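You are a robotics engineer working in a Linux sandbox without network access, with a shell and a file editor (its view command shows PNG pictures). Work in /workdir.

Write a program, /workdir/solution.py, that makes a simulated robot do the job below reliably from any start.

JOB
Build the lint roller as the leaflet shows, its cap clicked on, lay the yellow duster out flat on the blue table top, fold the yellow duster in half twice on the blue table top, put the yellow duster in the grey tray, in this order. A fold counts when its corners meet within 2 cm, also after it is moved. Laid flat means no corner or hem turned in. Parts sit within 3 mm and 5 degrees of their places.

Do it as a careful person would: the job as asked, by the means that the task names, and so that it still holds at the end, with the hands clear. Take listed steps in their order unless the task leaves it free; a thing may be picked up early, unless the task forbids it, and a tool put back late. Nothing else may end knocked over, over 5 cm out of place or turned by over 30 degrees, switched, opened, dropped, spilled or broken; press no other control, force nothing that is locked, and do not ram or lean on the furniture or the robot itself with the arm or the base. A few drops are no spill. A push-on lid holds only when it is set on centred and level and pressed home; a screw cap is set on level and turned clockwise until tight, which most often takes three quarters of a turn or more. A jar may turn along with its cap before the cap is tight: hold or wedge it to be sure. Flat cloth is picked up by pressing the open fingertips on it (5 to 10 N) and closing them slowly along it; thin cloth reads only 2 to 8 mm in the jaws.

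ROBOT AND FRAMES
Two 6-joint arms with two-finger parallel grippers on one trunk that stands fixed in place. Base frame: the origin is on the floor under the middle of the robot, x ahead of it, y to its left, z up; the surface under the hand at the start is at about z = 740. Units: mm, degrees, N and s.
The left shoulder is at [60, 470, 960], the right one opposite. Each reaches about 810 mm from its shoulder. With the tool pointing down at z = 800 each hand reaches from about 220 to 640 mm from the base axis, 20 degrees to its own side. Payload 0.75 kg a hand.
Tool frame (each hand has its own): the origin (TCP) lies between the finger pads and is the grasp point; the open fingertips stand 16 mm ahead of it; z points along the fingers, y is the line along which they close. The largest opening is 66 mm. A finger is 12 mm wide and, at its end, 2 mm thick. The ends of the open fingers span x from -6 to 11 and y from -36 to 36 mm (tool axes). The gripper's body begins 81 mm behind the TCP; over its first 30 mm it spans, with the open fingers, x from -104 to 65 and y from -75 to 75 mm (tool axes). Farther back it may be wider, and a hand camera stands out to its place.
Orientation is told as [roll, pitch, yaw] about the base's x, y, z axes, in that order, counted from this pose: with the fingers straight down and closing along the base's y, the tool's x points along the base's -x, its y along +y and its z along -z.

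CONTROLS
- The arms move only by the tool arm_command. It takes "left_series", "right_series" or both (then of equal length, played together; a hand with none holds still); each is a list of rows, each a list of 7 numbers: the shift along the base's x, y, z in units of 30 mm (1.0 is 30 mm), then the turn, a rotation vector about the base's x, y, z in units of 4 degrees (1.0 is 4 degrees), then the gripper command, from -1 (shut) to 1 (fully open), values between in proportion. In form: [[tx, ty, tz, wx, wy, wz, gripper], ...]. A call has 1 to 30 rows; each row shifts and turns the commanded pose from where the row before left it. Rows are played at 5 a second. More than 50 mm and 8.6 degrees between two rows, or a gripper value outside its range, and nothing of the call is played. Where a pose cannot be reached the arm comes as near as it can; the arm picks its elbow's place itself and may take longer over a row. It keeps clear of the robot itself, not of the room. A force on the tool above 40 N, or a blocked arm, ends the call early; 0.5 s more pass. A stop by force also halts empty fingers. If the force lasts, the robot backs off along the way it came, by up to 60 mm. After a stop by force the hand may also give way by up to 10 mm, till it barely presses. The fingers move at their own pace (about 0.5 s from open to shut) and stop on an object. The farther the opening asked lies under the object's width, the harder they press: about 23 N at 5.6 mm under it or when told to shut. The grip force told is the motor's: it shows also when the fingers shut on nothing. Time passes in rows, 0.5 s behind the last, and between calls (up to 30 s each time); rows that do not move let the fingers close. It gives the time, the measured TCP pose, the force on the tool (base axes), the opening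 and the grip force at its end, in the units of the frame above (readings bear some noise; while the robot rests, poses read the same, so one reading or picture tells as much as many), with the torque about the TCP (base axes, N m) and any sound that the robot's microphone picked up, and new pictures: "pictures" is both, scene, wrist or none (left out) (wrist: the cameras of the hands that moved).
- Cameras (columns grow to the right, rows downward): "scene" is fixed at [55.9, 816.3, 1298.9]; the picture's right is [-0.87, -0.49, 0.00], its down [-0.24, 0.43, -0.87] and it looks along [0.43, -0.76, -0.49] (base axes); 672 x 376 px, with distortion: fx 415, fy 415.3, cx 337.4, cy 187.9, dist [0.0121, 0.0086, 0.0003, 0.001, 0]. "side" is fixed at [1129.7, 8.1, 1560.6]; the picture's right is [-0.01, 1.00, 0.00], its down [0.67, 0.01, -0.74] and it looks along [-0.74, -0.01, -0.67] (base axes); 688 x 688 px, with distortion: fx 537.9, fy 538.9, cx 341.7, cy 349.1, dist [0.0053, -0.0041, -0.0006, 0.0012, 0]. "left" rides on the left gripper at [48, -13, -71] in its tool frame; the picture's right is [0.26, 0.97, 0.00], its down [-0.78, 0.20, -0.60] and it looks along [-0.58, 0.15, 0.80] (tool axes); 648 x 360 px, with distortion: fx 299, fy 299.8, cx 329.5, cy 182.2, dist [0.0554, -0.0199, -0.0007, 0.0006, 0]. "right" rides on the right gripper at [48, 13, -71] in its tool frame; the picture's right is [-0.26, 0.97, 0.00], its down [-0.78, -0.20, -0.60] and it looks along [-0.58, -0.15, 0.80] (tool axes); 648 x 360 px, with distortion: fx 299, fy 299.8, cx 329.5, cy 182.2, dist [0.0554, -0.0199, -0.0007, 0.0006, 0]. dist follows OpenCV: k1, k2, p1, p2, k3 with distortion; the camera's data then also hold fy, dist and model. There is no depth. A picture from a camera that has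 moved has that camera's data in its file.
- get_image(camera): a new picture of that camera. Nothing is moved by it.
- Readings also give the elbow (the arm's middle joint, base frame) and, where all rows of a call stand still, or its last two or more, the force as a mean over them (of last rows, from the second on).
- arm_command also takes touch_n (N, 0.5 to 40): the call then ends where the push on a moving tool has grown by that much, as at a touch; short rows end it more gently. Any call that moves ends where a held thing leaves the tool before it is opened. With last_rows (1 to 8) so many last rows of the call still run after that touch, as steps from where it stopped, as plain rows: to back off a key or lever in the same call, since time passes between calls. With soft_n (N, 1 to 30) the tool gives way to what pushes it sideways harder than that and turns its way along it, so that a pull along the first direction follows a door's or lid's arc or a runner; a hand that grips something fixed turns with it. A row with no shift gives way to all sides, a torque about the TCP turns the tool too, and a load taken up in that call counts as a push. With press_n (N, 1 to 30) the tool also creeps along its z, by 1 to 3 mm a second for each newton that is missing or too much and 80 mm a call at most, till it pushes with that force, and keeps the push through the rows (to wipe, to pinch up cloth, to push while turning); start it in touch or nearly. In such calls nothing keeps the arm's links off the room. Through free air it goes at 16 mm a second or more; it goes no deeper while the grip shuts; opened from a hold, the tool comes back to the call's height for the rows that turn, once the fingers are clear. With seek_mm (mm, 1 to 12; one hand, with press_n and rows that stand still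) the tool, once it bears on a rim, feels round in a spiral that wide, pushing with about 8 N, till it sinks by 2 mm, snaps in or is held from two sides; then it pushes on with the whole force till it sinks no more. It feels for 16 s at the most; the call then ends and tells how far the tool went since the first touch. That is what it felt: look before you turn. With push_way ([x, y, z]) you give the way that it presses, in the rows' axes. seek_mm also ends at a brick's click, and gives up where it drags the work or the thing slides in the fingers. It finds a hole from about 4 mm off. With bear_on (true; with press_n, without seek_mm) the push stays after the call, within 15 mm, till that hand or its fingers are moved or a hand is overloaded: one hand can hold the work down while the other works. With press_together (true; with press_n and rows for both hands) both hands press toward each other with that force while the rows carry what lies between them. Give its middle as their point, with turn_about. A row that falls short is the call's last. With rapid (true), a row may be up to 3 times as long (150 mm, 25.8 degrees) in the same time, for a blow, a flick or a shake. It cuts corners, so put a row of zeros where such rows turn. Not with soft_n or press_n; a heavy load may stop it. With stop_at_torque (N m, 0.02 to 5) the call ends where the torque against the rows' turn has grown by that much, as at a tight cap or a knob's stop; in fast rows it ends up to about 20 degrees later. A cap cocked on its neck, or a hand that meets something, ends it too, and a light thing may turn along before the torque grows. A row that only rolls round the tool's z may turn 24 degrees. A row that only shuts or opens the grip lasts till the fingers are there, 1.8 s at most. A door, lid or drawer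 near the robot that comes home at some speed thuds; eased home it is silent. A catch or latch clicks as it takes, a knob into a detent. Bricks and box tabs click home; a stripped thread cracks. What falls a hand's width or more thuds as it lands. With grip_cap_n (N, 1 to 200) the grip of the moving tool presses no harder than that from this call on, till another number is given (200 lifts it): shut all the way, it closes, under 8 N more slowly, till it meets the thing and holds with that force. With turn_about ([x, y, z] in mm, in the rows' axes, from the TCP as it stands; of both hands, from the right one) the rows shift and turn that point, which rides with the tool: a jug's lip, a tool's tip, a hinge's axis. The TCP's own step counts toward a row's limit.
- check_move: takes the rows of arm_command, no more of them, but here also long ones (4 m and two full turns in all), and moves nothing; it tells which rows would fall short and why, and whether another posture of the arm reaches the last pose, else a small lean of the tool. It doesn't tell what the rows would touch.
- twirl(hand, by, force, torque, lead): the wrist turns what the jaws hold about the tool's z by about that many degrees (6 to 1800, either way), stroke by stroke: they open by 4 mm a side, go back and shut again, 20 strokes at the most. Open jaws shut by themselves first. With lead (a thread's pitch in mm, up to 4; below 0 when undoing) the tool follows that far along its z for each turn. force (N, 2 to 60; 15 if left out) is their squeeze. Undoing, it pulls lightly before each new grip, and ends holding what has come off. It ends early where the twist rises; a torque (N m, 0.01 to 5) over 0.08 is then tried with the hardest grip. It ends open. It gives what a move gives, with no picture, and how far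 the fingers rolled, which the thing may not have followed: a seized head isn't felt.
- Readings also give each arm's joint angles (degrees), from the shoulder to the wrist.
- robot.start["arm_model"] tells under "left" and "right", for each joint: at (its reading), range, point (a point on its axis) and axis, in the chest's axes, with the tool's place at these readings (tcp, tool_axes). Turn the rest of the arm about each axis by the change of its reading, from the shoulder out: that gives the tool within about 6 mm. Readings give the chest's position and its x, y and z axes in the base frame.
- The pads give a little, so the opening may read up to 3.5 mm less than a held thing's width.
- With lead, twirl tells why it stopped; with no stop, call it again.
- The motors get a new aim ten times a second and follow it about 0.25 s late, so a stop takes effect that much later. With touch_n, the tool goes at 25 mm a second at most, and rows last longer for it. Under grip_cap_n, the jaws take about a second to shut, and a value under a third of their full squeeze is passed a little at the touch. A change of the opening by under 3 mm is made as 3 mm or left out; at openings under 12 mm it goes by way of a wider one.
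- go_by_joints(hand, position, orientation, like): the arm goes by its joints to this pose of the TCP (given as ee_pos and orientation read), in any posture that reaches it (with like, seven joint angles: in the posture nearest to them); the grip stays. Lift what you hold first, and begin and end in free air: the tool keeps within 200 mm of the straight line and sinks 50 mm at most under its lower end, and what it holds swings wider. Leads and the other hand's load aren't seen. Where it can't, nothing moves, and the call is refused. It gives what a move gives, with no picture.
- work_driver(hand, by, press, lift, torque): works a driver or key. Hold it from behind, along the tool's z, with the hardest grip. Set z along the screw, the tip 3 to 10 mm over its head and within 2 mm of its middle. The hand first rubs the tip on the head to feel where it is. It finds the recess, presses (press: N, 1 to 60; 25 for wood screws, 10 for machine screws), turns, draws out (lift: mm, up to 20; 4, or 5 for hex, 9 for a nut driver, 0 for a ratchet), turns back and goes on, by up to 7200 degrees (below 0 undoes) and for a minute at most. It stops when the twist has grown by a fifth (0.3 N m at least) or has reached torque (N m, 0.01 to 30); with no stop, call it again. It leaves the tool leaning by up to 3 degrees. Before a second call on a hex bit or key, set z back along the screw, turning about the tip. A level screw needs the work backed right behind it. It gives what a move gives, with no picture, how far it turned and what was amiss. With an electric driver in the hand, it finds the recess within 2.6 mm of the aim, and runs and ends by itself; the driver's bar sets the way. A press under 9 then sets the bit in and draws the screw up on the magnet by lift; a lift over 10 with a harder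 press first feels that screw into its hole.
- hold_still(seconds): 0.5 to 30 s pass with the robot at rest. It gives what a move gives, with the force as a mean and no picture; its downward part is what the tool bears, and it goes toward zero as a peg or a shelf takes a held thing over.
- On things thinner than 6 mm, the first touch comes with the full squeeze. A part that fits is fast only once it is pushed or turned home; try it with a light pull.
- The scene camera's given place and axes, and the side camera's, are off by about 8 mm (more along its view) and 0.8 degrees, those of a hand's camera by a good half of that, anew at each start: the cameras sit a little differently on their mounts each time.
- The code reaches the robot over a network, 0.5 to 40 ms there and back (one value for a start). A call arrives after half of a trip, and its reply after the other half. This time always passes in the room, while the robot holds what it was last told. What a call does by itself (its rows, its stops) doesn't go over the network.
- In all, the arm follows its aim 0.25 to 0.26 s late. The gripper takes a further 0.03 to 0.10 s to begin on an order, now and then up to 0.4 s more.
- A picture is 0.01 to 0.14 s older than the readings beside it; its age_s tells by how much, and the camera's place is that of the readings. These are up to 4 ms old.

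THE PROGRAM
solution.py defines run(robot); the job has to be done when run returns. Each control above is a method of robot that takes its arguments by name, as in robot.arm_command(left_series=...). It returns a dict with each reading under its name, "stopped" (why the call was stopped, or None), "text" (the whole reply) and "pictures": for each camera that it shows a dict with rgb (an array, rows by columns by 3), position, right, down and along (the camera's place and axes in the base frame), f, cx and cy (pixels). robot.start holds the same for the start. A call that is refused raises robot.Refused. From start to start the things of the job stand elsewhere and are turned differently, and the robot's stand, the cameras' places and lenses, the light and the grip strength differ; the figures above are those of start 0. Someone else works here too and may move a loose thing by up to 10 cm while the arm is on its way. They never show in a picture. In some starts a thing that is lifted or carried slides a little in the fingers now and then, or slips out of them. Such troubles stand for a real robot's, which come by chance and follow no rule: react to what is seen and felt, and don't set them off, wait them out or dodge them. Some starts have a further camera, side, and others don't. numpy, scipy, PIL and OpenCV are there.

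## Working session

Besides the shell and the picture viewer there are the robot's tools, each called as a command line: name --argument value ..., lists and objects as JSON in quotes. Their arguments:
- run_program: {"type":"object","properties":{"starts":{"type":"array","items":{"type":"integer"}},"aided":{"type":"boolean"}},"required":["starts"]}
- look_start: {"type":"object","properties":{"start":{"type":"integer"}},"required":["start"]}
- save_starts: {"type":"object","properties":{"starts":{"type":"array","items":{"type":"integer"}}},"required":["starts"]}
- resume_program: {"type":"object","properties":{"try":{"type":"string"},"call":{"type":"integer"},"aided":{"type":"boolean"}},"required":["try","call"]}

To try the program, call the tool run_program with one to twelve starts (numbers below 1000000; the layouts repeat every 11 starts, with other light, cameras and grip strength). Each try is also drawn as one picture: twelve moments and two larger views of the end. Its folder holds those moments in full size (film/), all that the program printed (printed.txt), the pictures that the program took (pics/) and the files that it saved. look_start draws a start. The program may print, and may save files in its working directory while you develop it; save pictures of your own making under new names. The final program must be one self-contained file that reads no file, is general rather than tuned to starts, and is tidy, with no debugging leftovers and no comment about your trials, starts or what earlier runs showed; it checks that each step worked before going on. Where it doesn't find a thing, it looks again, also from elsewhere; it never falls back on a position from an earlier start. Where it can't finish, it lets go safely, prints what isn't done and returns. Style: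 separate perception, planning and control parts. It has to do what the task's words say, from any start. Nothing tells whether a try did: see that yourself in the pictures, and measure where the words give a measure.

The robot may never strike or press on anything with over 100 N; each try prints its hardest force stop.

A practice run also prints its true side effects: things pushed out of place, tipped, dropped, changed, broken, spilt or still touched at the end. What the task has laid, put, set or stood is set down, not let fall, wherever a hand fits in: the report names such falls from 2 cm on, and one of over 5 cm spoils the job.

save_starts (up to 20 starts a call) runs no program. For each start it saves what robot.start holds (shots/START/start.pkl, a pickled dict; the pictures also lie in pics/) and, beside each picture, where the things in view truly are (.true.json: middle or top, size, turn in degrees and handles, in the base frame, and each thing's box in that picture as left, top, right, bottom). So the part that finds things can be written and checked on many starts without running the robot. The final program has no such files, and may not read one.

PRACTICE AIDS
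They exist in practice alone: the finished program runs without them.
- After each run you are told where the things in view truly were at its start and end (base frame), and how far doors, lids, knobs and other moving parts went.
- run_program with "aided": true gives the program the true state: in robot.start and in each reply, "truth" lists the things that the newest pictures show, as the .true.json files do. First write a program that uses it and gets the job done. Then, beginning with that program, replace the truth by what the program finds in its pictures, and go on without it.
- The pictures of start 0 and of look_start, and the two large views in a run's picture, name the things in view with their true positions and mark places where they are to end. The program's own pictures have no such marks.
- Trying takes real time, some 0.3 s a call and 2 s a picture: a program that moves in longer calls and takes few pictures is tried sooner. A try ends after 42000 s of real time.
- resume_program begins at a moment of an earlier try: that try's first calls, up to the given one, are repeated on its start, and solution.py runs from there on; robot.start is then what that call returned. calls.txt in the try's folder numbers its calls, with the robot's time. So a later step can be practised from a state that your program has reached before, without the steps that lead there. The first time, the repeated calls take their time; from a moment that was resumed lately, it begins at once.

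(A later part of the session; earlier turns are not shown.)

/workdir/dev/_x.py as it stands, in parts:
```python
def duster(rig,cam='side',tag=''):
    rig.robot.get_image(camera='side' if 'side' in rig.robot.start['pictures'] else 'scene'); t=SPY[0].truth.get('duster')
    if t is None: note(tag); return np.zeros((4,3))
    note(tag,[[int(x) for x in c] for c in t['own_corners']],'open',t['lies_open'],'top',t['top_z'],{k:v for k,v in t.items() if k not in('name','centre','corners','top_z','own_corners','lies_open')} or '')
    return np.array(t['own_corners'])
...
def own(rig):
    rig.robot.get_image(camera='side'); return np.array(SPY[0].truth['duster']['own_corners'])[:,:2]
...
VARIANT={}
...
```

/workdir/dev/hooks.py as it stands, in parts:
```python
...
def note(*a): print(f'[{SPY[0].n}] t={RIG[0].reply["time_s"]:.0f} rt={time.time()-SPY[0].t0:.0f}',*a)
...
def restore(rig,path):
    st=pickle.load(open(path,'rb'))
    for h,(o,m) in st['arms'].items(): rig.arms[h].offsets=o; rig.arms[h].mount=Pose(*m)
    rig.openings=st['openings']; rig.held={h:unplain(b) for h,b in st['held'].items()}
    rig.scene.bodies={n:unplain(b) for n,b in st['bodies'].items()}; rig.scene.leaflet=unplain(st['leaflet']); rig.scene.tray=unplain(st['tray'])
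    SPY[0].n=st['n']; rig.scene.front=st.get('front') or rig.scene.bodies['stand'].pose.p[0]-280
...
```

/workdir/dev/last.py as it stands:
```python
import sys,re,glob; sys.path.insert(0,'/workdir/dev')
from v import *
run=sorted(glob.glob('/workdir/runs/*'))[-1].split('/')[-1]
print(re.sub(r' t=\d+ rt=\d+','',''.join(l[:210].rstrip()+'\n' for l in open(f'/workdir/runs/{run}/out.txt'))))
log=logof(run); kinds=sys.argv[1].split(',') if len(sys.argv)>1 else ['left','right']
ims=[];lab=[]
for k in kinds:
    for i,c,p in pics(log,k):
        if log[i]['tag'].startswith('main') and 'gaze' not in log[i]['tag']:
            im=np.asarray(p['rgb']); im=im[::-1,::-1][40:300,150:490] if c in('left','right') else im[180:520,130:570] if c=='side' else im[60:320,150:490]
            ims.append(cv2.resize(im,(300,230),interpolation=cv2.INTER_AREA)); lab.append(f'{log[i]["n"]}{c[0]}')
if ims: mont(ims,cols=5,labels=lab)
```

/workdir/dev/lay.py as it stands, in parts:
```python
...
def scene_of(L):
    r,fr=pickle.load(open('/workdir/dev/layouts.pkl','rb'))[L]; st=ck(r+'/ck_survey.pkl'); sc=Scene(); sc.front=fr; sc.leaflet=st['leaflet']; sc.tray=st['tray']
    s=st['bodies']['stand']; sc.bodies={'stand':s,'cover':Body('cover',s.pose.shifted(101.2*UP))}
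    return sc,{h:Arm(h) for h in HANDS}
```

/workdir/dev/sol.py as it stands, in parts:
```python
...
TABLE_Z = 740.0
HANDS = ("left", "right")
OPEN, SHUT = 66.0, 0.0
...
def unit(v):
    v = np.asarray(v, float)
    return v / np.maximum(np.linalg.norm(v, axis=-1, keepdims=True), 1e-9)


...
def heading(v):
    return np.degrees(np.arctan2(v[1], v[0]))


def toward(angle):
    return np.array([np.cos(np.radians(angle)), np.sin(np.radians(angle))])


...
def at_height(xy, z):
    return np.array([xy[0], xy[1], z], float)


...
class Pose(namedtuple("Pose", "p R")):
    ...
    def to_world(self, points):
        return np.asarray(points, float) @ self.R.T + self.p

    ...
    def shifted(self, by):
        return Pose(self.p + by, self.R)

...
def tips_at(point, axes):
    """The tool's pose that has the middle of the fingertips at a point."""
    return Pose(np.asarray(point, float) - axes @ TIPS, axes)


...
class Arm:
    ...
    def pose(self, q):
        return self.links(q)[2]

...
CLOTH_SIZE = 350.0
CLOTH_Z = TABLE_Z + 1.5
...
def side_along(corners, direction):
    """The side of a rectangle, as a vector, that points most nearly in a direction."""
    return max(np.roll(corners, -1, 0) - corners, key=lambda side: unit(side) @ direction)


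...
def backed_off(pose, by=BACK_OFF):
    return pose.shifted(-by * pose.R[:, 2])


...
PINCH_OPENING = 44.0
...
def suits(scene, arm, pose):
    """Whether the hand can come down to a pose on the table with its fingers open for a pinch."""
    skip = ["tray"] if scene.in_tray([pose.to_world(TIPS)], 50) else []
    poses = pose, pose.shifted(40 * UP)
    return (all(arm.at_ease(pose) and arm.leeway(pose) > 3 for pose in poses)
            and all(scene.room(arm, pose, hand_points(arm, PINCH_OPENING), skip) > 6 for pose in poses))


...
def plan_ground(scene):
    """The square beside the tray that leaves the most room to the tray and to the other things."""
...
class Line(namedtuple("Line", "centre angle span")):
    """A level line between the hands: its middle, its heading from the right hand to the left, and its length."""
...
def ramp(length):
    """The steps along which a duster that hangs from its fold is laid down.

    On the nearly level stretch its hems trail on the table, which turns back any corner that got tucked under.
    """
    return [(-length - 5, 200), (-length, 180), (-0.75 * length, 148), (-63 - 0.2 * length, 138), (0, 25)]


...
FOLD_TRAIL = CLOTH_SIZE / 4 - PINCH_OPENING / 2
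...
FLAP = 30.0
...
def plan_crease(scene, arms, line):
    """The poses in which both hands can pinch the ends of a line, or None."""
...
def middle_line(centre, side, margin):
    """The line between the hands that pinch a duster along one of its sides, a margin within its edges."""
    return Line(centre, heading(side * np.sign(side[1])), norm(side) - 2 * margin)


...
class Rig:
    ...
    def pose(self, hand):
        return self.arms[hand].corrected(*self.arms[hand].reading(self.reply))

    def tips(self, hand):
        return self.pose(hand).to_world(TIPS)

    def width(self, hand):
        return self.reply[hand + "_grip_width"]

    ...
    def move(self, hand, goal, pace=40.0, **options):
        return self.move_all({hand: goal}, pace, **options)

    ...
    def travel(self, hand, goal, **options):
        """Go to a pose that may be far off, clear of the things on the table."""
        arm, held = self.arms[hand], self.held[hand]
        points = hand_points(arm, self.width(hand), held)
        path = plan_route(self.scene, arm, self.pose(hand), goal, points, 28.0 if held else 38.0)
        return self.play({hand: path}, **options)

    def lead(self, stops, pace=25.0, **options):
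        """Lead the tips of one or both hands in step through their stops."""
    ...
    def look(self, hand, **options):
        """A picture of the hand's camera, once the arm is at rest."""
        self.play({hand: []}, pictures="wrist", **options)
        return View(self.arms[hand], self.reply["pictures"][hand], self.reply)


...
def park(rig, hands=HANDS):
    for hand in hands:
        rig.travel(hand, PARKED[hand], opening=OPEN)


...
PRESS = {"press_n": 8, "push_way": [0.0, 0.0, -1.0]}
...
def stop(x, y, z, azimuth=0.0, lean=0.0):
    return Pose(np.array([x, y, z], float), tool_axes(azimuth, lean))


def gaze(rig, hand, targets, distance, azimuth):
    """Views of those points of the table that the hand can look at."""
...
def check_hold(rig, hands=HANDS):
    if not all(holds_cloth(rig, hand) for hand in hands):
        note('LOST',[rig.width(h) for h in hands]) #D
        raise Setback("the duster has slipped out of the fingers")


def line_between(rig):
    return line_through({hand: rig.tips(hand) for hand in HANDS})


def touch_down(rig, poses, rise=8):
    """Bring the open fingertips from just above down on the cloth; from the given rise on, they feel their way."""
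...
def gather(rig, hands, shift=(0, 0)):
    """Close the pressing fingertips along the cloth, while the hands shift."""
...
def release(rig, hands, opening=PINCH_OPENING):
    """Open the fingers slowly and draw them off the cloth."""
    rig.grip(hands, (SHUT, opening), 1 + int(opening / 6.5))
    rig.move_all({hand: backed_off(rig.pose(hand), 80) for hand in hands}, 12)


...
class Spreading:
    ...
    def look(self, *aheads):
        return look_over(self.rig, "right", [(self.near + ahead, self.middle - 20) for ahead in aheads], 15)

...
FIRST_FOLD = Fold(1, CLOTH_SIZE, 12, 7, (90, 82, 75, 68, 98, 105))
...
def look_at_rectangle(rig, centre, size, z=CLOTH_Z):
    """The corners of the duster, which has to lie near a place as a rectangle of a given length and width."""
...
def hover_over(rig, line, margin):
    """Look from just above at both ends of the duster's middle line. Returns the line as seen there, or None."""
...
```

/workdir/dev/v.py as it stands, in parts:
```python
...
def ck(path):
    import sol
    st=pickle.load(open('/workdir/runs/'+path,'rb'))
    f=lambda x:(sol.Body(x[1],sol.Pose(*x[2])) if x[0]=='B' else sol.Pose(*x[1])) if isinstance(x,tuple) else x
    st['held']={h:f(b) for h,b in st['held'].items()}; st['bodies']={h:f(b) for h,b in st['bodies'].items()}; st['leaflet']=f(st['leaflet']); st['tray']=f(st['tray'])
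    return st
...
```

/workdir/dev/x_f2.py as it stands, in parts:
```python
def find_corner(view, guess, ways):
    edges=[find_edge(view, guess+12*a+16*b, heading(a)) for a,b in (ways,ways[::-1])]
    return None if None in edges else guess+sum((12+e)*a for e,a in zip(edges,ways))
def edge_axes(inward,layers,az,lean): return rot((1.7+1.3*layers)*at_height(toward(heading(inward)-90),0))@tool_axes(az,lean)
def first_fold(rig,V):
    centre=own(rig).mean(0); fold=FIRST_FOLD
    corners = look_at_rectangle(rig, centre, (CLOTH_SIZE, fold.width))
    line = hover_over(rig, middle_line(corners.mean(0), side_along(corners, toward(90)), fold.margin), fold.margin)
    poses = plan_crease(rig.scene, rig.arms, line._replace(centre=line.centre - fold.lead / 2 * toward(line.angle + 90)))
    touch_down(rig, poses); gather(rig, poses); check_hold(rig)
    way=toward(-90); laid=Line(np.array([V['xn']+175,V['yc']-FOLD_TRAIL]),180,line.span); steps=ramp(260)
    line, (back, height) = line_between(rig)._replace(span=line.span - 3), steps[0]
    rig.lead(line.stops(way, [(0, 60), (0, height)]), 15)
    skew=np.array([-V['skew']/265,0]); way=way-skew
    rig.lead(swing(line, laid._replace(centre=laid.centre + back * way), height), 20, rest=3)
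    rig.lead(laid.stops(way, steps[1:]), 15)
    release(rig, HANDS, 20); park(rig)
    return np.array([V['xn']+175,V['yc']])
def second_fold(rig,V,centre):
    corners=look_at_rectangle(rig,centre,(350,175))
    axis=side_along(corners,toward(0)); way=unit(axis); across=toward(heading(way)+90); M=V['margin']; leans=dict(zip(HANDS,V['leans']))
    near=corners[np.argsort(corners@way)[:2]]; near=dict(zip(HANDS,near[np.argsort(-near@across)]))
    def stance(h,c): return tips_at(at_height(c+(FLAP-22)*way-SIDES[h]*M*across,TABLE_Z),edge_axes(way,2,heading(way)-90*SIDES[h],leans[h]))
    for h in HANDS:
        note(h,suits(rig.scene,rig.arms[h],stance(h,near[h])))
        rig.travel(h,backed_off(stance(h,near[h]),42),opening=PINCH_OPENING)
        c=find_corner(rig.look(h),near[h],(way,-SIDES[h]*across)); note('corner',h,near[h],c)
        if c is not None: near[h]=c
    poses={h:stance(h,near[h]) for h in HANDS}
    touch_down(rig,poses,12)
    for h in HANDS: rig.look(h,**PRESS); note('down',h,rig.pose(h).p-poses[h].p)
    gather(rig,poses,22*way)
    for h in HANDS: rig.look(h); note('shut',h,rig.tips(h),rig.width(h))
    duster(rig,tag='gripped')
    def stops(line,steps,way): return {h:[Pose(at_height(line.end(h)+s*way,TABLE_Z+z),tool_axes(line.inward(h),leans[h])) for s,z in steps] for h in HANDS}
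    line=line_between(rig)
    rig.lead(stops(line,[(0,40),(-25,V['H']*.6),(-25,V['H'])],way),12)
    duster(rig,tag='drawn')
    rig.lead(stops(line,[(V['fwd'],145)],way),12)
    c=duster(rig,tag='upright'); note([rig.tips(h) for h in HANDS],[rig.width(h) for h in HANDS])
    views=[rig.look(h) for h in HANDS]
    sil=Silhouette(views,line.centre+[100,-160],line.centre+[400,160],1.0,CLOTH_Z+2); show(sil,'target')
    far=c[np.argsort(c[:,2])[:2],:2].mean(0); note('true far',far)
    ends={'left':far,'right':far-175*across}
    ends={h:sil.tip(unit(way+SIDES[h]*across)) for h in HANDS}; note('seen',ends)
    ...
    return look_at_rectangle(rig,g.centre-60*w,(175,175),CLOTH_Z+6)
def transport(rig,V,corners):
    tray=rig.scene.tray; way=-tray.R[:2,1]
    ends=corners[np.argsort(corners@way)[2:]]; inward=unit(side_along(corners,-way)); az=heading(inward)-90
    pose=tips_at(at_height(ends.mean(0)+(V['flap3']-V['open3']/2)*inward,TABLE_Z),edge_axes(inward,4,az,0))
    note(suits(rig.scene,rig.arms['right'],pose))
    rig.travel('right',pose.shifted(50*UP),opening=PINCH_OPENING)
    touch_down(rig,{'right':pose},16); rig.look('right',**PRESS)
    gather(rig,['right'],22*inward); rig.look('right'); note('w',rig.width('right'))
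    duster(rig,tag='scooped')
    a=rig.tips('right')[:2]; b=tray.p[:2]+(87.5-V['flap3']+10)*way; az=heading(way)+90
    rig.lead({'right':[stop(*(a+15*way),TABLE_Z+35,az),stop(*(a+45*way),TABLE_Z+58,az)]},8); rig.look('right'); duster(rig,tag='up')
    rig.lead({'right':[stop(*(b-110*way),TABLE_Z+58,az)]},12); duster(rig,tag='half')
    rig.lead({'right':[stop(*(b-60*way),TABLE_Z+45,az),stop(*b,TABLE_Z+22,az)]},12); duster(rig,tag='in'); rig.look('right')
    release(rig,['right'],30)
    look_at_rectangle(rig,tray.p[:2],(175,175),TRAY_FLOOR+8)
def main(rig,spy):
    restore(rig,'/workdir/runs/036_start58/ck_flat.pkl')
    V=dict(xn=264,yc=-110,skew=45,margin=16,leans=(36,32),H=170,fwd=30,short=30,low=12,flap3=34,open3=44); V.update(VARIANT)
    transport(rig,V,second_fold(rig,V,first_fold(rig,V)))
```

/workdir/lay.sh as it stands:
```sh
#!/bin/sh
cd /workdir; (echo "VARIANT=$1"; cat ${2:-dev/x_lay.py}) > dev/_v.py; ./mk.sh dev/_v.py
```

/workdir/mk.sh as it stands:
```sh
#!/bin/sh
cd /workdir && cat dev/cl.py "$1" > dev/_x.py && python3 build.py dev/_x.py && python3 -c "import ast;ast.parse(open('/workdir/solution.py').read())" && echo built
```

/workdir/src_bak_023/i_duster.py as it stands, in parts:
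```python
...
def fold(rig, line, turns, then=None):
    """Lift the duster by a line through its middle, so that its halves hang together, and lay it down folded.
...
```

View /workdir/view/m.png

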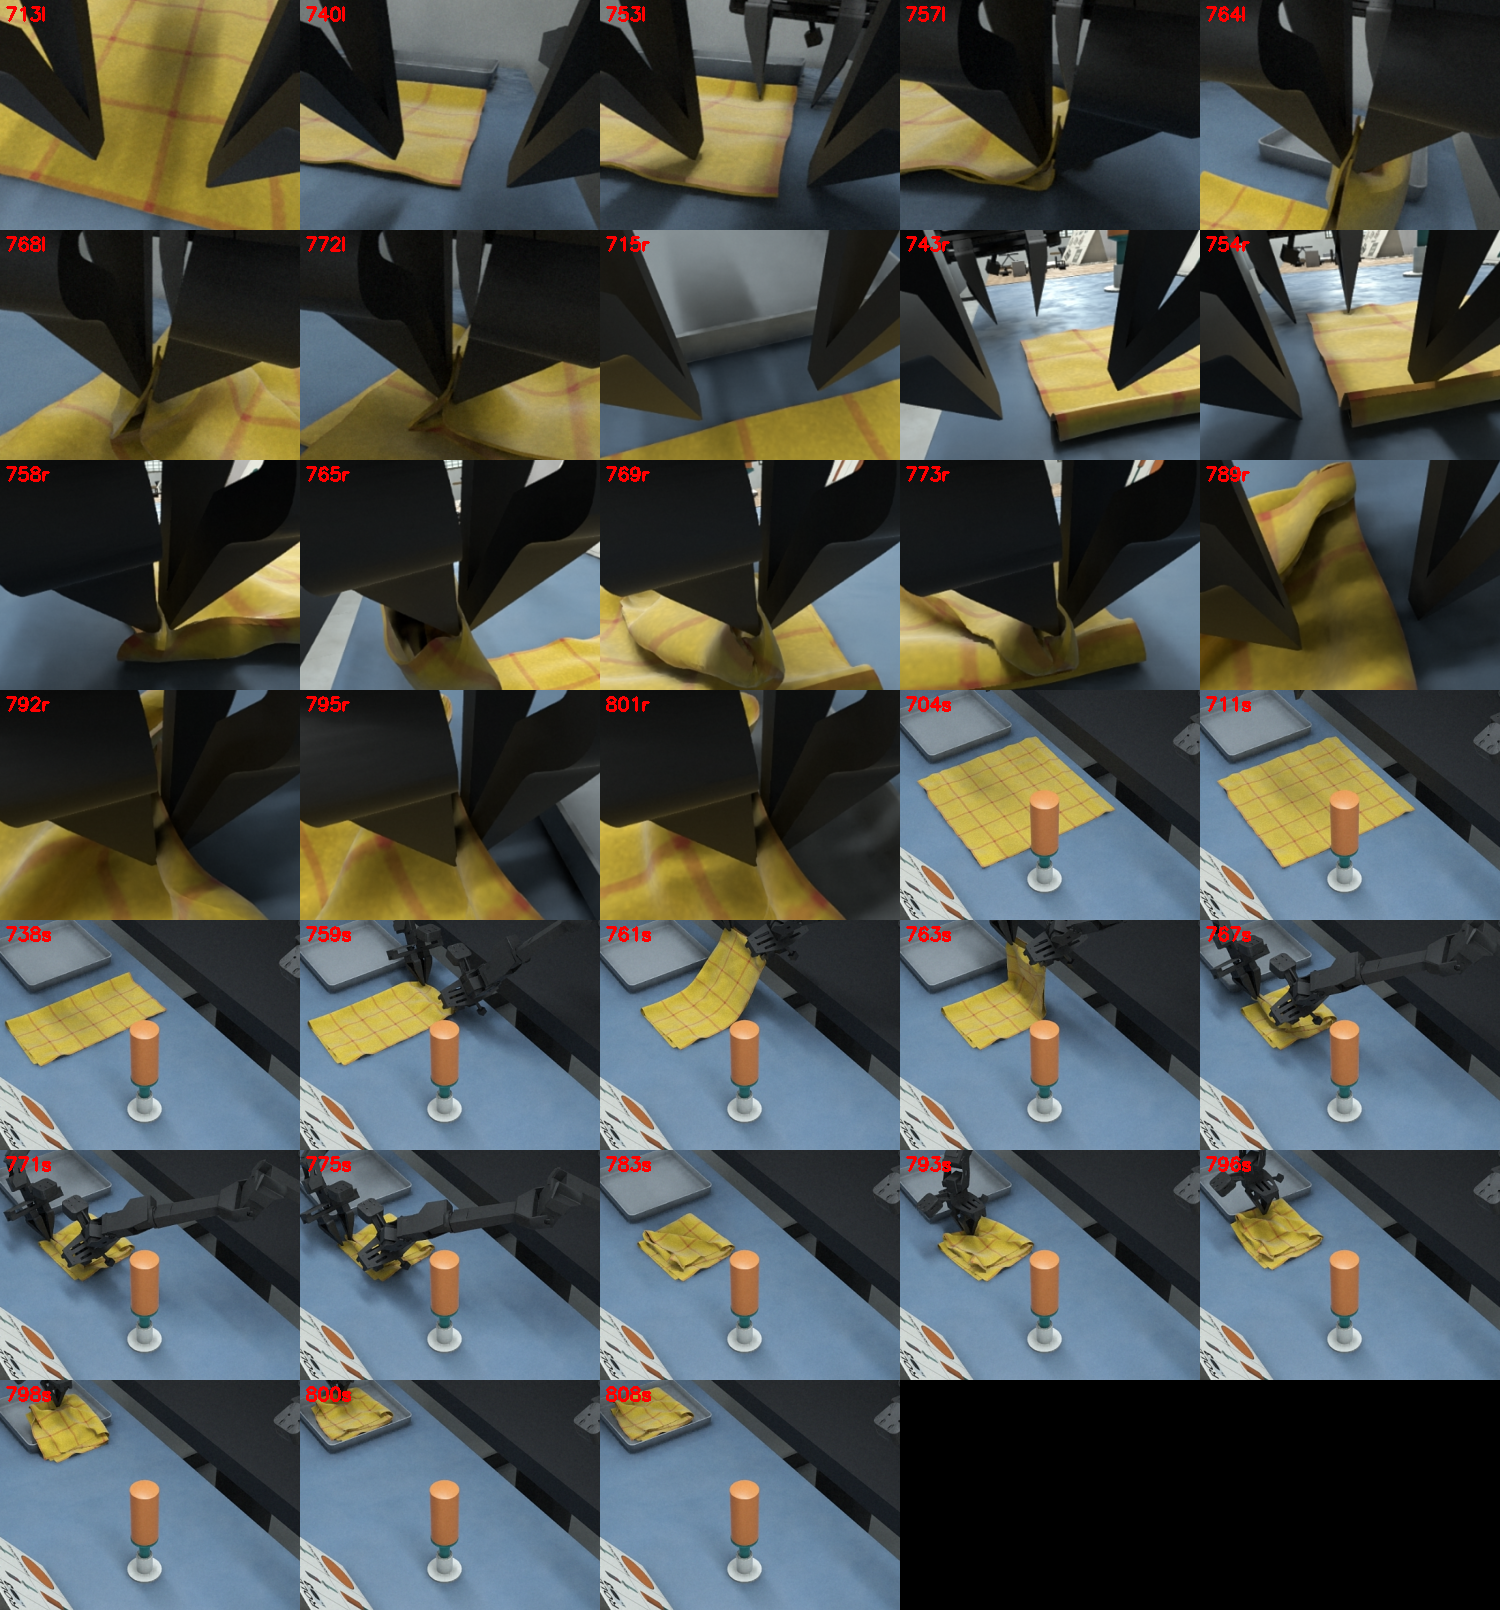

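```bash
cd /workdir && cat dev/lay.py; python3 - <<'E'
import sys; sys.path.insert(0,'dev')
from lay import *
import numpy as np
from sol import *
np.set_printoptions(suppress=True,precision=0,linewidth=200)
for L in range(11):
    s=scene_of(L); s=s[0] if isinstance(s,tuple) else s
    lf=s.leaflet
    print(L,'stand',s.bodies['stand'].pose.p[:2],'front',s.front,'tray',s.tray.p[:2],'leaflet foot',lf.to_world([[0,-210,0],[0,210,0],[195,-210,0]])[:,:2].ravel(),plan_ground(s))
E
grep -h "leaflet" runs/036_start5[2-8]/ck_none 2>/dev/null; python3 - <<'E'
import sys; sys.path.insert(0,'/workdir/dev')
from v import *
import sol
for s in range(52,64):
    st=ck(f'036_start{s}/ck_survey.pkl'); print(s,s%11,st['front'],st['leaflet'].to_world([[0,-210,0]])[0,:2],round(sol.heading(st['leaflet'].R[:,0])),st['tray'].p[:2] if st['tray'] else None,st['bodies']['stand'].pose.p[:2])
E
```

```text
from v import *; import sol,time
from sol import *
def scene_of(L):
    r,fr=pickle.load(open('/workdir/dev/layouts.pkl','rb'))[L]; st=ck(r+'/ck_survey.pkl'); sc=Scene(); sc.front=fr; sc.leaflet=st['leaflet']; sc.tray=st['tray']
    s=st['bodies']['stand']; sc.bodies={'stand':s,'cover':Body('cover',s.pose.shifted(101.2*UP))}
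    return sc,{h:Arm(h) for h in HANDS}
0 stand [488. 225.] front 194.0 tray [ 386. -386.] leaflet foot [666.  76. 550. 480. 853. 130.] Ground(near=226, middle=np.float64(-48.0))
1 stand [535. 277.] front 240.0 tray [ 434. -338.] leaflet foot [692. 103. 620. 517. 885. 137.] Ground(near=np.float64(260.0), middle=np.float64(0.0))
2 stand [543. 222.] front 244.0 tray [ 438. -390.] leaflet foot [641. 148. 655. 568. 836. 141.] Ground(near=np.float64(264.0), middle=np.float64(-58.0))
3 stand [489. 220.] front 190.0 tray [ 382. -394.] leaflet foot [665.  92. 679. 512. 860.  85.] Ground(near=226, middle=np.float64(-56.0))
4 stand [492. 275.] front 198.0 tray [ 390. -338.] leaflet foot [570. 108. 686. 512. 758.  54.] Ground(near=226, middle=np.float64(0.0))
5 stand [444. 274.] front 174.0 tray [ 342. -342.] leaflet foot [519. 170. 577. 586. 712. 143.] Ground(near=226, middle=np.float64(-28.0))
6 stand [449. 225.] front 178.0 tray [ 350. -390.] leaflet foot [626. 100. 510. 504. 813. 154.] Ground(near=226, middle=np.float64(-52.0))
7 stand [494. 122.] front 196.0 tray [ 390. -490.] leaflet foot [596. -88. 596. 332. 791. -88.] Ground(near=226, middle=np.float64(-152.0))
8 stand [489. 176.] front 194.0 tray [ 386. -438.] leaflet foot [691. -40. 677. 380. 886. -33.] Ground(near=226, middle=np.float64(-100.0))
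9 stand [494. 169.] front 198.0 tray [ 382. -442.] leaflet foot [620. -32. 620. 388. 815. -32.] Ground(near=226, middle=np.float64(-104.0))
10 stand [492. 233.] front 200.0 tray [ 398. -382.] leaflet foot [568. 139. 640. 553. 760. 105.] Ground(near=226, middle=np.float64(-60.0))
52 8 194.0 [691.3 -43.9] 2 [ 386. -438.] [489.3 175.5]
53 9 194.0 [620. -32.] 0 [ 382. -442.] [493.8 169.8]
54 10 202.0 [564.3 156.6] -12 [ 398. -382.] [493.  231.7]
55 0 194.0 [665.9  72.1] 16 [ 386. -386.] [487.8 225.2]
56 1 242.0 [692.5 103.2] 10 [ 434. -338.] [535.1 277.1]
57 2 246.0 [640.7 148.1] -2 [ 438. -390.] [543.5 222. ]
58 3 192.0 [664.7  84.1] -2 [ 382. -394.] [489.  220.4]
59 4 198.0 [570.1 104.1] -16 [ 394. -338.] [492.7 275.4]
60 5 176.0 [518.8 166. ] -8 [ 342. -338.] [445.1 274.3]
61 6 178.0 [625.9 104.1] 16 [ 346. -390.] [448.8 224.3]
62 7 200.0 [596. -88.] 0 [ 390. -490.] [494.9 122.6]
63 8 194.0 [691.3 -43.9] 2 [ 386. -438.] [489.1 175.9]
```

```bash
cd /workdir && python3 - <<'E'
s=open('dev/x_f2.py').read()
head=s[:s.index('def first_fold')]
tr=s[s.index('def transport'):s.index('def main')]
open('dev/x_f5.py','w').write(head+tr+'''
def first_fold(rig,V):
    centre=own(rig).mean(0); fold=FIRST_FOLD
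    corners = look_at_rectangle(rig, centre, (CLOTH_SIZE, fold.width))
    line = hover_over(rig, middle_line(corners.mean(0), side_along(corners, toward(90)), fold.margin), fold.margin)
    poses = plan_crease(rig.scene, rig.arms, line._replace(centre=line.centre - V['lead'] / 2 * toward(line.angle + 90)))
    touch_down(rig, poses); gather(rig, poses); check_hold(rig)
    way=toward(180); line=line_between(rig)._replace(span=line.span - 3); steps=ramp(V['ramp'])
    laid=Line(np.array([V['xc']+22,line.centre[1]]),90,line.span)
    rig.lead(line.stops(way, [(0, 60), (0, 200)]), 15); duster(rig,tag='lifted')
    rig.lead(laid.stops(way, steps[:1]), 15, rest=3)
    rig.lead(laid.stops(way, steps[1:]), 15)
    release(rig, HANDS, 20); park(rig)
    return laid.centre-FOLD_TRAIL*way
def second_fold(rig,V,centre):
    corners=look_at_rectangle(rig,centre,(350,175)); h='right'
    way=unit(side_along(corners,toward(90))); out=toward(heading(way)-90); az=heading(out)
    corner=corners[(corners@(out-way)).argmax()]
    stance=lambda c: tips_at(at_height(c+(FLAP-22)*way-V['margin']*out,TABLE_Z),edge_axes(way,2,az,0))
    note(suits(rig.scene,rig.arms[h],stance(corner)))
    rig.travel(h,backed_off(stance(corner),60),opening=PINCH_OPENING)
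    c=find_corner(rig.look(h),corner,(way,-out)); note('corner',corner,c)
    if c is not None: corner=c
    touch_down(rig,{h:stance(corner)},12); rig.look(h,**PRESS); note('down',rig.pose(h).p-stance(corner).p)
    gather(rig,[h],22*way); rig.look(h); a=rig.tips(h)[:2]; note('shut',a,rig.width(h)); duster(rig,tag='gripped')
    margin=(corner-a)@out; flap=(a-corner)@way; note('margin',margin,'flap',flap)
    go=lambda p,steps,pace=12: rig.lead({h:[stop(*(p+s*way),TABLE_Z+z,az) for s,z in steps]},pace)
    go(a,[(0,40),(-V['back']*.6,V['H']*.7),(-V['back'],V['H'])]); duster(rig,tag='drawn')
    go(a,[(55-V['back'],145)]); c=duster(rig,tag='upright')
    far=c[np.argsort(c[:,2])[:2],:2].mean(0)
    v=gaze(rig,'left',[far-20*way-20*out],260,-60); 
    t=find_corner(v[0],far,(-way,-out)) if v else None; note('target',far,t); park(rig,['left'])
    g=far-margin*out-V['short']*way
    go(g,[(-95,118),(-50,78),(-22,40)]); duster(rig,tag='hover'); note('own',find_corner(rig.look(h),far,(-way,-out)))
    go(g,[(-8,22),(0,V['low'])],6); duster(rig,tag='landed'); rig.look(h); note(rig.tips(h),g)
    rig.move(h,rig.pose(h).shifted(at_height(12*way,0)),2.5,rest=0,opening=(SHUT,24))
    rig.move(h,backed_off(rig.pose(h),80),10)
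    return look_at_rectangle(rig,far-87*way-87*out,(175,175),CLOTH_Z+6)
def main(rig,spy):
    restore(rig,'/workdir/runs/036_start58/ck_flat.pkl')
    V=dict(xc=295,ramp=240,lead=7,margin=55,back=70,H=170,short=30,low=14,flap3=34,open3=44); V.update(VARIANT)
    transport(rig,V,second_fold(rig,V,first_fold(rig,V)))
''')
E
./lay.sh "{}" dev/x_f5.py
```

```text
built
```

resume_program --try "036_start58" --call 703 --aided true

```text
start 58: the program ran to its end; ended at 1220 s after 92 calls; force stops 0; side effects: none; picture: runs/040_start58/film.png
truly, at the start (base frame, mm): roller drum middle [322.0, 168.0, 784.0], turned -48.0 degrees; bearing ring middle [306.0, 338.0, 746.0], turned -147.0 degrees; fresh lint roll middle [402.0, 222.0, 790.0], turned 15.0 degrees; roller cover middle [610.0, 371.0, 802.0], turned -35.0 degrees; roller end cap middle [212.0, 192.0, 749.0], turned 137.0 degrees; yellow duster middle [517.0, -117.0, 762.0], its own corners [[605.0, -31.0, 768.0], [506.0, -91.0, 741.0], [398.0, -151.0, 741.0], [585.0, -128.0, 768.0]], 20% lying open; blue table top top [560.0, -45.0, 740.0], turned -90.0 degrees; tray top [390.0, -390.0, 744.0], turned -90.0 degrees; lint roller handle middle [490.0, 225.0, 849.0], turned -90.0 degrees
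truly, at the end (base frame, mm): roller cover middle [488.0, 224.0, 903.0], turned 15.0 degrees; yellow duster middle [386.0, -396.0, 750.0], its own corners [[460.0, -299.0, 748.0], [467.0, -301.0, 756.0], [461.0, -322.0, 756.0], [451.0, -300.0, 746.0]], 26% lying open; blue table top top [560.0, -45.0, 740.0], turned -90.0 degrees; tray top [390.0, -390.0, 744.0], turned -90.0 degrees; grey tray middle [390.0, -390.0, 755.0], turned -90.0 degrees; lint roller handle middle [489.0, 225.0, 849.0], turned -90.0 degrees
```

```bash
cd /workdir && sed -i 's/im\[180:520,130:570\]/im[170:430,130:470]/' dev/last.py && python3 dev/last.py right,side
```

```text
[711] RECT (350.0, 350.0) sides [348.9 351.2 354.4 357.8] faults [1.9 4.2] [[582, 126, 746], [574, -223, 743], [222, -223, 741], [229, 133, 741]] open 1.0 top 749.0
[711] GAPS [349.1 352.  353.1 356.1 495.7 501.4]
[713] hover left -12.5 -6.5 0.120
[715] hover right -16.5 3.5 0.129
[724] lifted [[426, 128, 763], [412, -222, 766], [411, -225, 765], [414, 131, 762]] open 0.07 top 942.0
[737] RECT (350, 175) sides [170.7 356.5 174.7 358.2] faults [17.7  6.2] [[477, 125, 746], [471, -226, 744], [467, -230, 743], [466, 127, 742]] open 0.5 top 756.0
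[737] GAPS [  5.7  11.9 351.1 353.  355.2 357. ]
[737] False
[739] corner [ 467.7 -232.8] [ 464.6 -235.7]
[746] down [2.7 1.4 2.2]
[749] shut [ 415.7 -204.7] 2.6
[750] gripped [[478, 118, 746], [456, -222, 756], [455, -216, 741], [467, 120, 742]] open 0.48 top 768.0
[750] margin 49.66893037008759 flap 29.67887766020412
[752] drawn [[513, -25, 746], [448, -290, 905], [442, -283, 890], [503, -23, 742]] open 0.36 top 914.0
[754] upright [[513, -25, 746], [452, -241, 895], [449, -231, 875], [503, -23, 742]] open 0.32 top 900.0
[756] target [508. -24.] [511.9 -27.6]
[759] hover [[513, -19, 746], [488, -95, 793], [493, -88, 770], [502, -17, 742]] open 0.26 top 794.0
[760] own None
[762] landed [[507, -7, 748], [490, -68, 774], [494, -65, 749], [496, -6, 742]] open 0.26 top 776.0
[763] [459.2 -52.8 755. ] [457.6 -52.7]
[770] RECT (175, 175) sides [175.4 176.8 184.  169.2] faults [9.9 7.2] [[507, -5, 746], [509, -6, 761], [504, -24, 757], [496, -5, 742]] open 0.26 top 776.0
[770] GAPS [11.7 15.2 19.1 22.2 23.  25.5]
[770] True
[779] w 6.6
[780] scooped [[511, 3, 745], [516, 0, 758], [511, -18, 756], [501, 3, 741]] open 0.24 top 776.0
[783] up [[506, -56, 744], [511, -59, 757], [504, -78, 756], [496, -55, 741]] open 0.23 top 806.0
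[785] half [[469, -204, 743], [472, -203, 746], [466, -221, 752], [459, -203, 741]] open 0.22 top 828.0
[787] in [[460, -295, 748], [467, -298, 756], [460, -319, 756], [451, -296, 745]] open 0.24 top 786.0
[795] RECT (175, 175) sides [173.3 181.4 186.2 165.8] faults [9.3 6.1] [[460, -299, 748], [467, -301, 756], [461, -322, 756], [451, -300, 746]] open 0.26 top 776.0
[795] GAPS [ 9.3 10.8 18.9 21.8 24.4 26.2]
```

View /workdir/view/m.png

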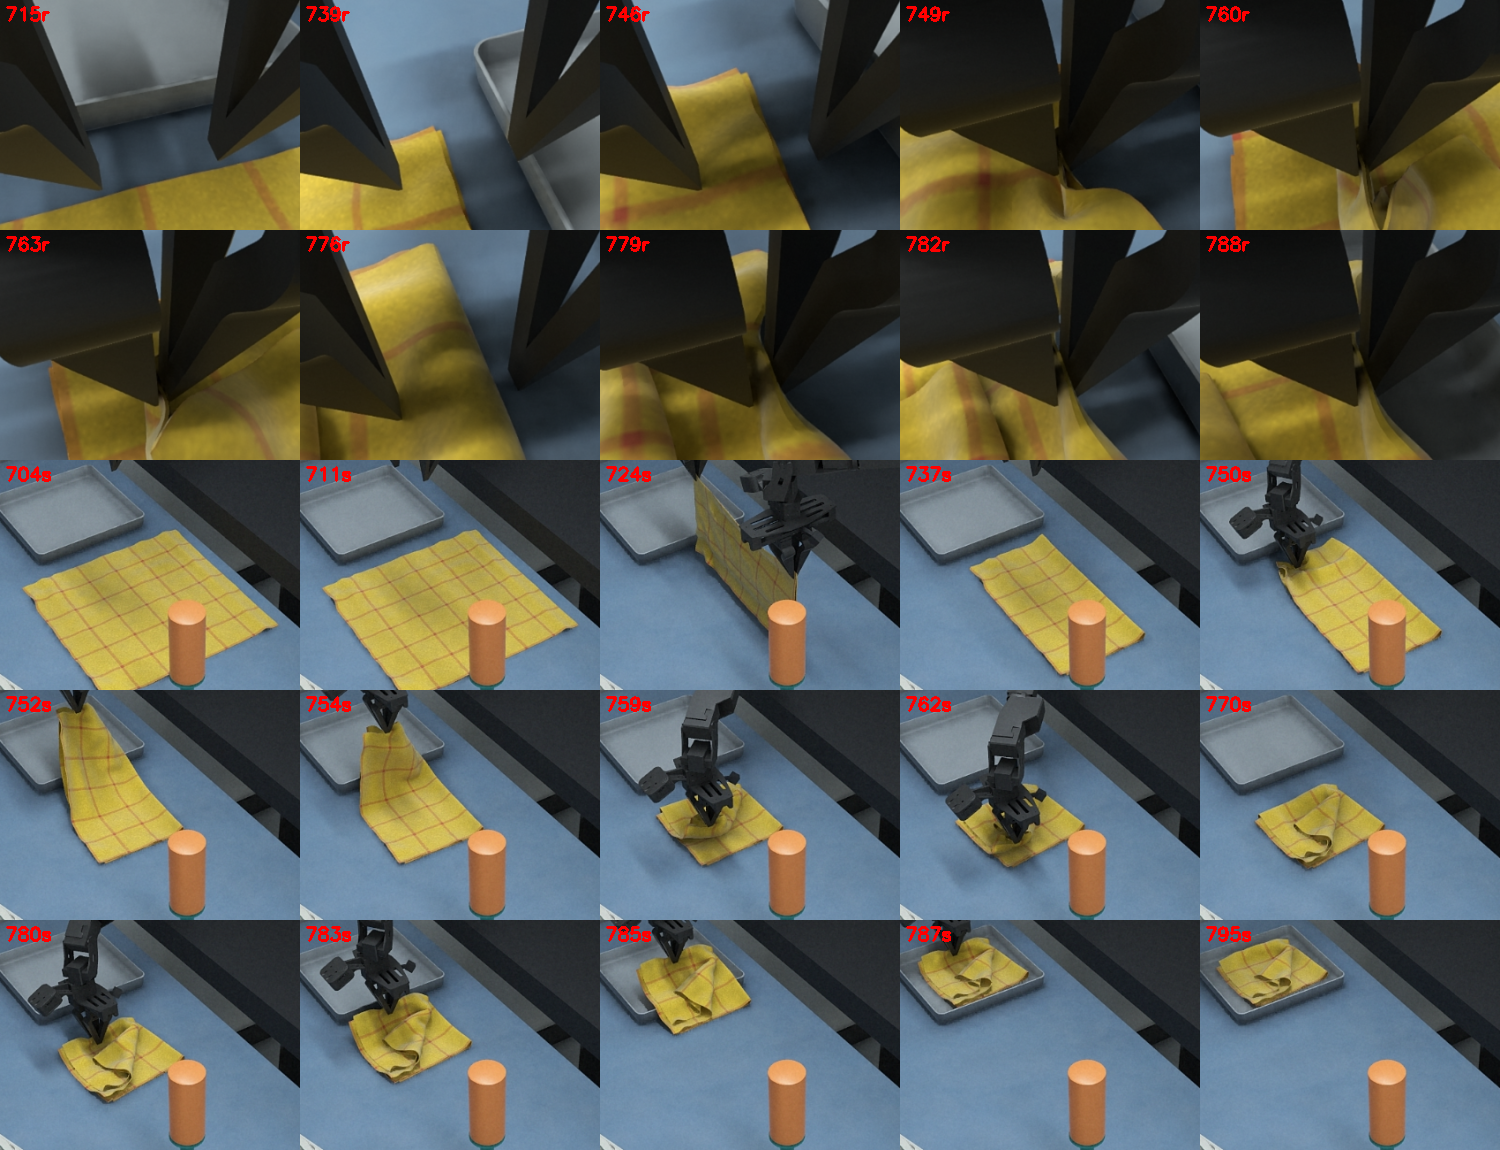

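```bash
cd /workdir && for r in runs/02[0-9]_* runs/03[0-5]_*; do if grep -q -E " (lifted|hangs) " $r/out.txt 2>/dev/null; then echo == $r; grep -E " (lifted|hangs|folded|scoop|GAPS|shut|RECT|pinch(ed)?|end|laid2) " $r/out.txt | sed -E 's/ t=[0-9]+ rt=[0-9]+//; s/sides.*faults \[[^]]*\]//' | grep -v "pinch" | cut -c1-140 | tail -9; fi; done | head -120
```

```text
== runs/023_start41
[716] lifted [[413, 44, 760], [403, -306, 776], [427, -305, 780], [420, 45, 760]] open 0.09 top 949.0 
[720] folded [[268, -19, 741], [620, -50, 745], [621, -49, 750], [270, -5, 741]] open 0.47 top 769.0 
[731] GAPS [350.8 350.8  14.1   6.1 350.5 350.4]
[764] lifted [[441, -38, 764], [473, -41, 769], [479, -44, 773], [422, -26, 778]] open 0.07 top 948.0 
[768] folded [[433, 8, 741], [440, 14, 745], [441, 15, 751], [402, 4, 741]] open 0.25 top 778.0 
[779] GAPS [11.4 15.1 31.3  6.1 40.7 42. ]
== runs/023_start46
[1585] lifted [[458, -241, 772], [449, -241, 772], [427, 113, 769], [472, 97, 780]] open 0.12 top 946.0 
[1589] folded [[610, -14, 744], [608, -14, 741], [250, -36, 741], [265, -30, 759]] open 0.48 top 774.0 
[1601] GAPS [  3.6 358.3 343.4 356.3 341.6  23.2]
[1633] lifted [[468, -20, 775], [464, -23, 766], [448, -17, 764], [419, -23, 779]] open 0.08 top 946.0 
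[1637] folded [[484, 11, 744], [487, 11, 741], [485, 14, 741], [439, 9, 741]] open 0.25 top 768.0 
[1648] GAPS [ 4.6  3.5 44.2  3.6 48.1 46.3]
== runs/023_start47
[636] lifted [[403, 116, 767], [399, -242, 771], [416, -242, 774], [405, 105, 772]] open 0.12 top 947.0 
[640] folded [[294, 43, 741], [641, -47, 742], [641, -45, 744], [300, 48, 741]] open 0.49 top 776.0 
[651] GAPS [357.8 357.5   7.1   2.2 354.3 354. ]
== runs/023_start51
[1115] lifted [[399, 4, 758], [421, -342, 781], [425, -350, 775], [425, -1, 763]] open 0.12 top 948.0 
[1119] folded [[214, -200, 741], [563, -197, 741], [571, -152, 741], [218, -141, 741]] open 0.49 top 766.0 
[1131] GAPS [344.  357.7  59.1  43.4 344.7 351.3]
== runs/028_start41
[770] hangs tips [492.  -1. 942.] rel [[2, 6, 33], [31, 4, 45], [37, 6, 48], [-18, 16, 46]] gap 57 open 0.07
[774] hangs tips [487.   0. 934.] rel [[4, 1, 25], [22, -1, 32], [26, 0, 36], [-20, 6, 35]] gap 47 open 0.06
== runs/033_start41
[795] hangs tips [0. 0. 0.] rel [[354, -223, 38], [343, -208, 42], [335, -203, 47], [361, -242, 41]] gap 47 open 0.08
== runs/034_start41
[788] hangs tips [0. 0. 0.] rel [[426, 87, 15], [441, 72, 19], [438, 62, 23], [426, 113, 24]] gap 52 open 0.08
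[809] hangs tips [0. 0. 0.] rel [[455, 75, 30], [461, 48, 35], [459, 39, 38], [452, 96, 34]] gap 57 open 0.08
[831] hangs tips [0. 0. 0.] rel [[427, -196, 31], [441, -221, 34], [448, -227, 37], [415, -183, 34]] gap 55 open 0.08
== runs/035_start41
[790] hangs tips [0. 0. 0.] rel [[343, 77, 1], [335, 94, 4], [331, 99, 8], [344, 65, 5]] gap 36 open 0.08
[811] hangs tips [0. 0. 0.] rel [[336, 68, 15], [331, 83, 19], [330, 92, 31], [334, 63, 18]] gap 29 open 0.08
[834] hangs tips [0. 0. 0.] rel [[382, -124, 1], [385, -121, 7], [352, -216, 43], [329, -244, 28]] gap 135 open 0.12
```

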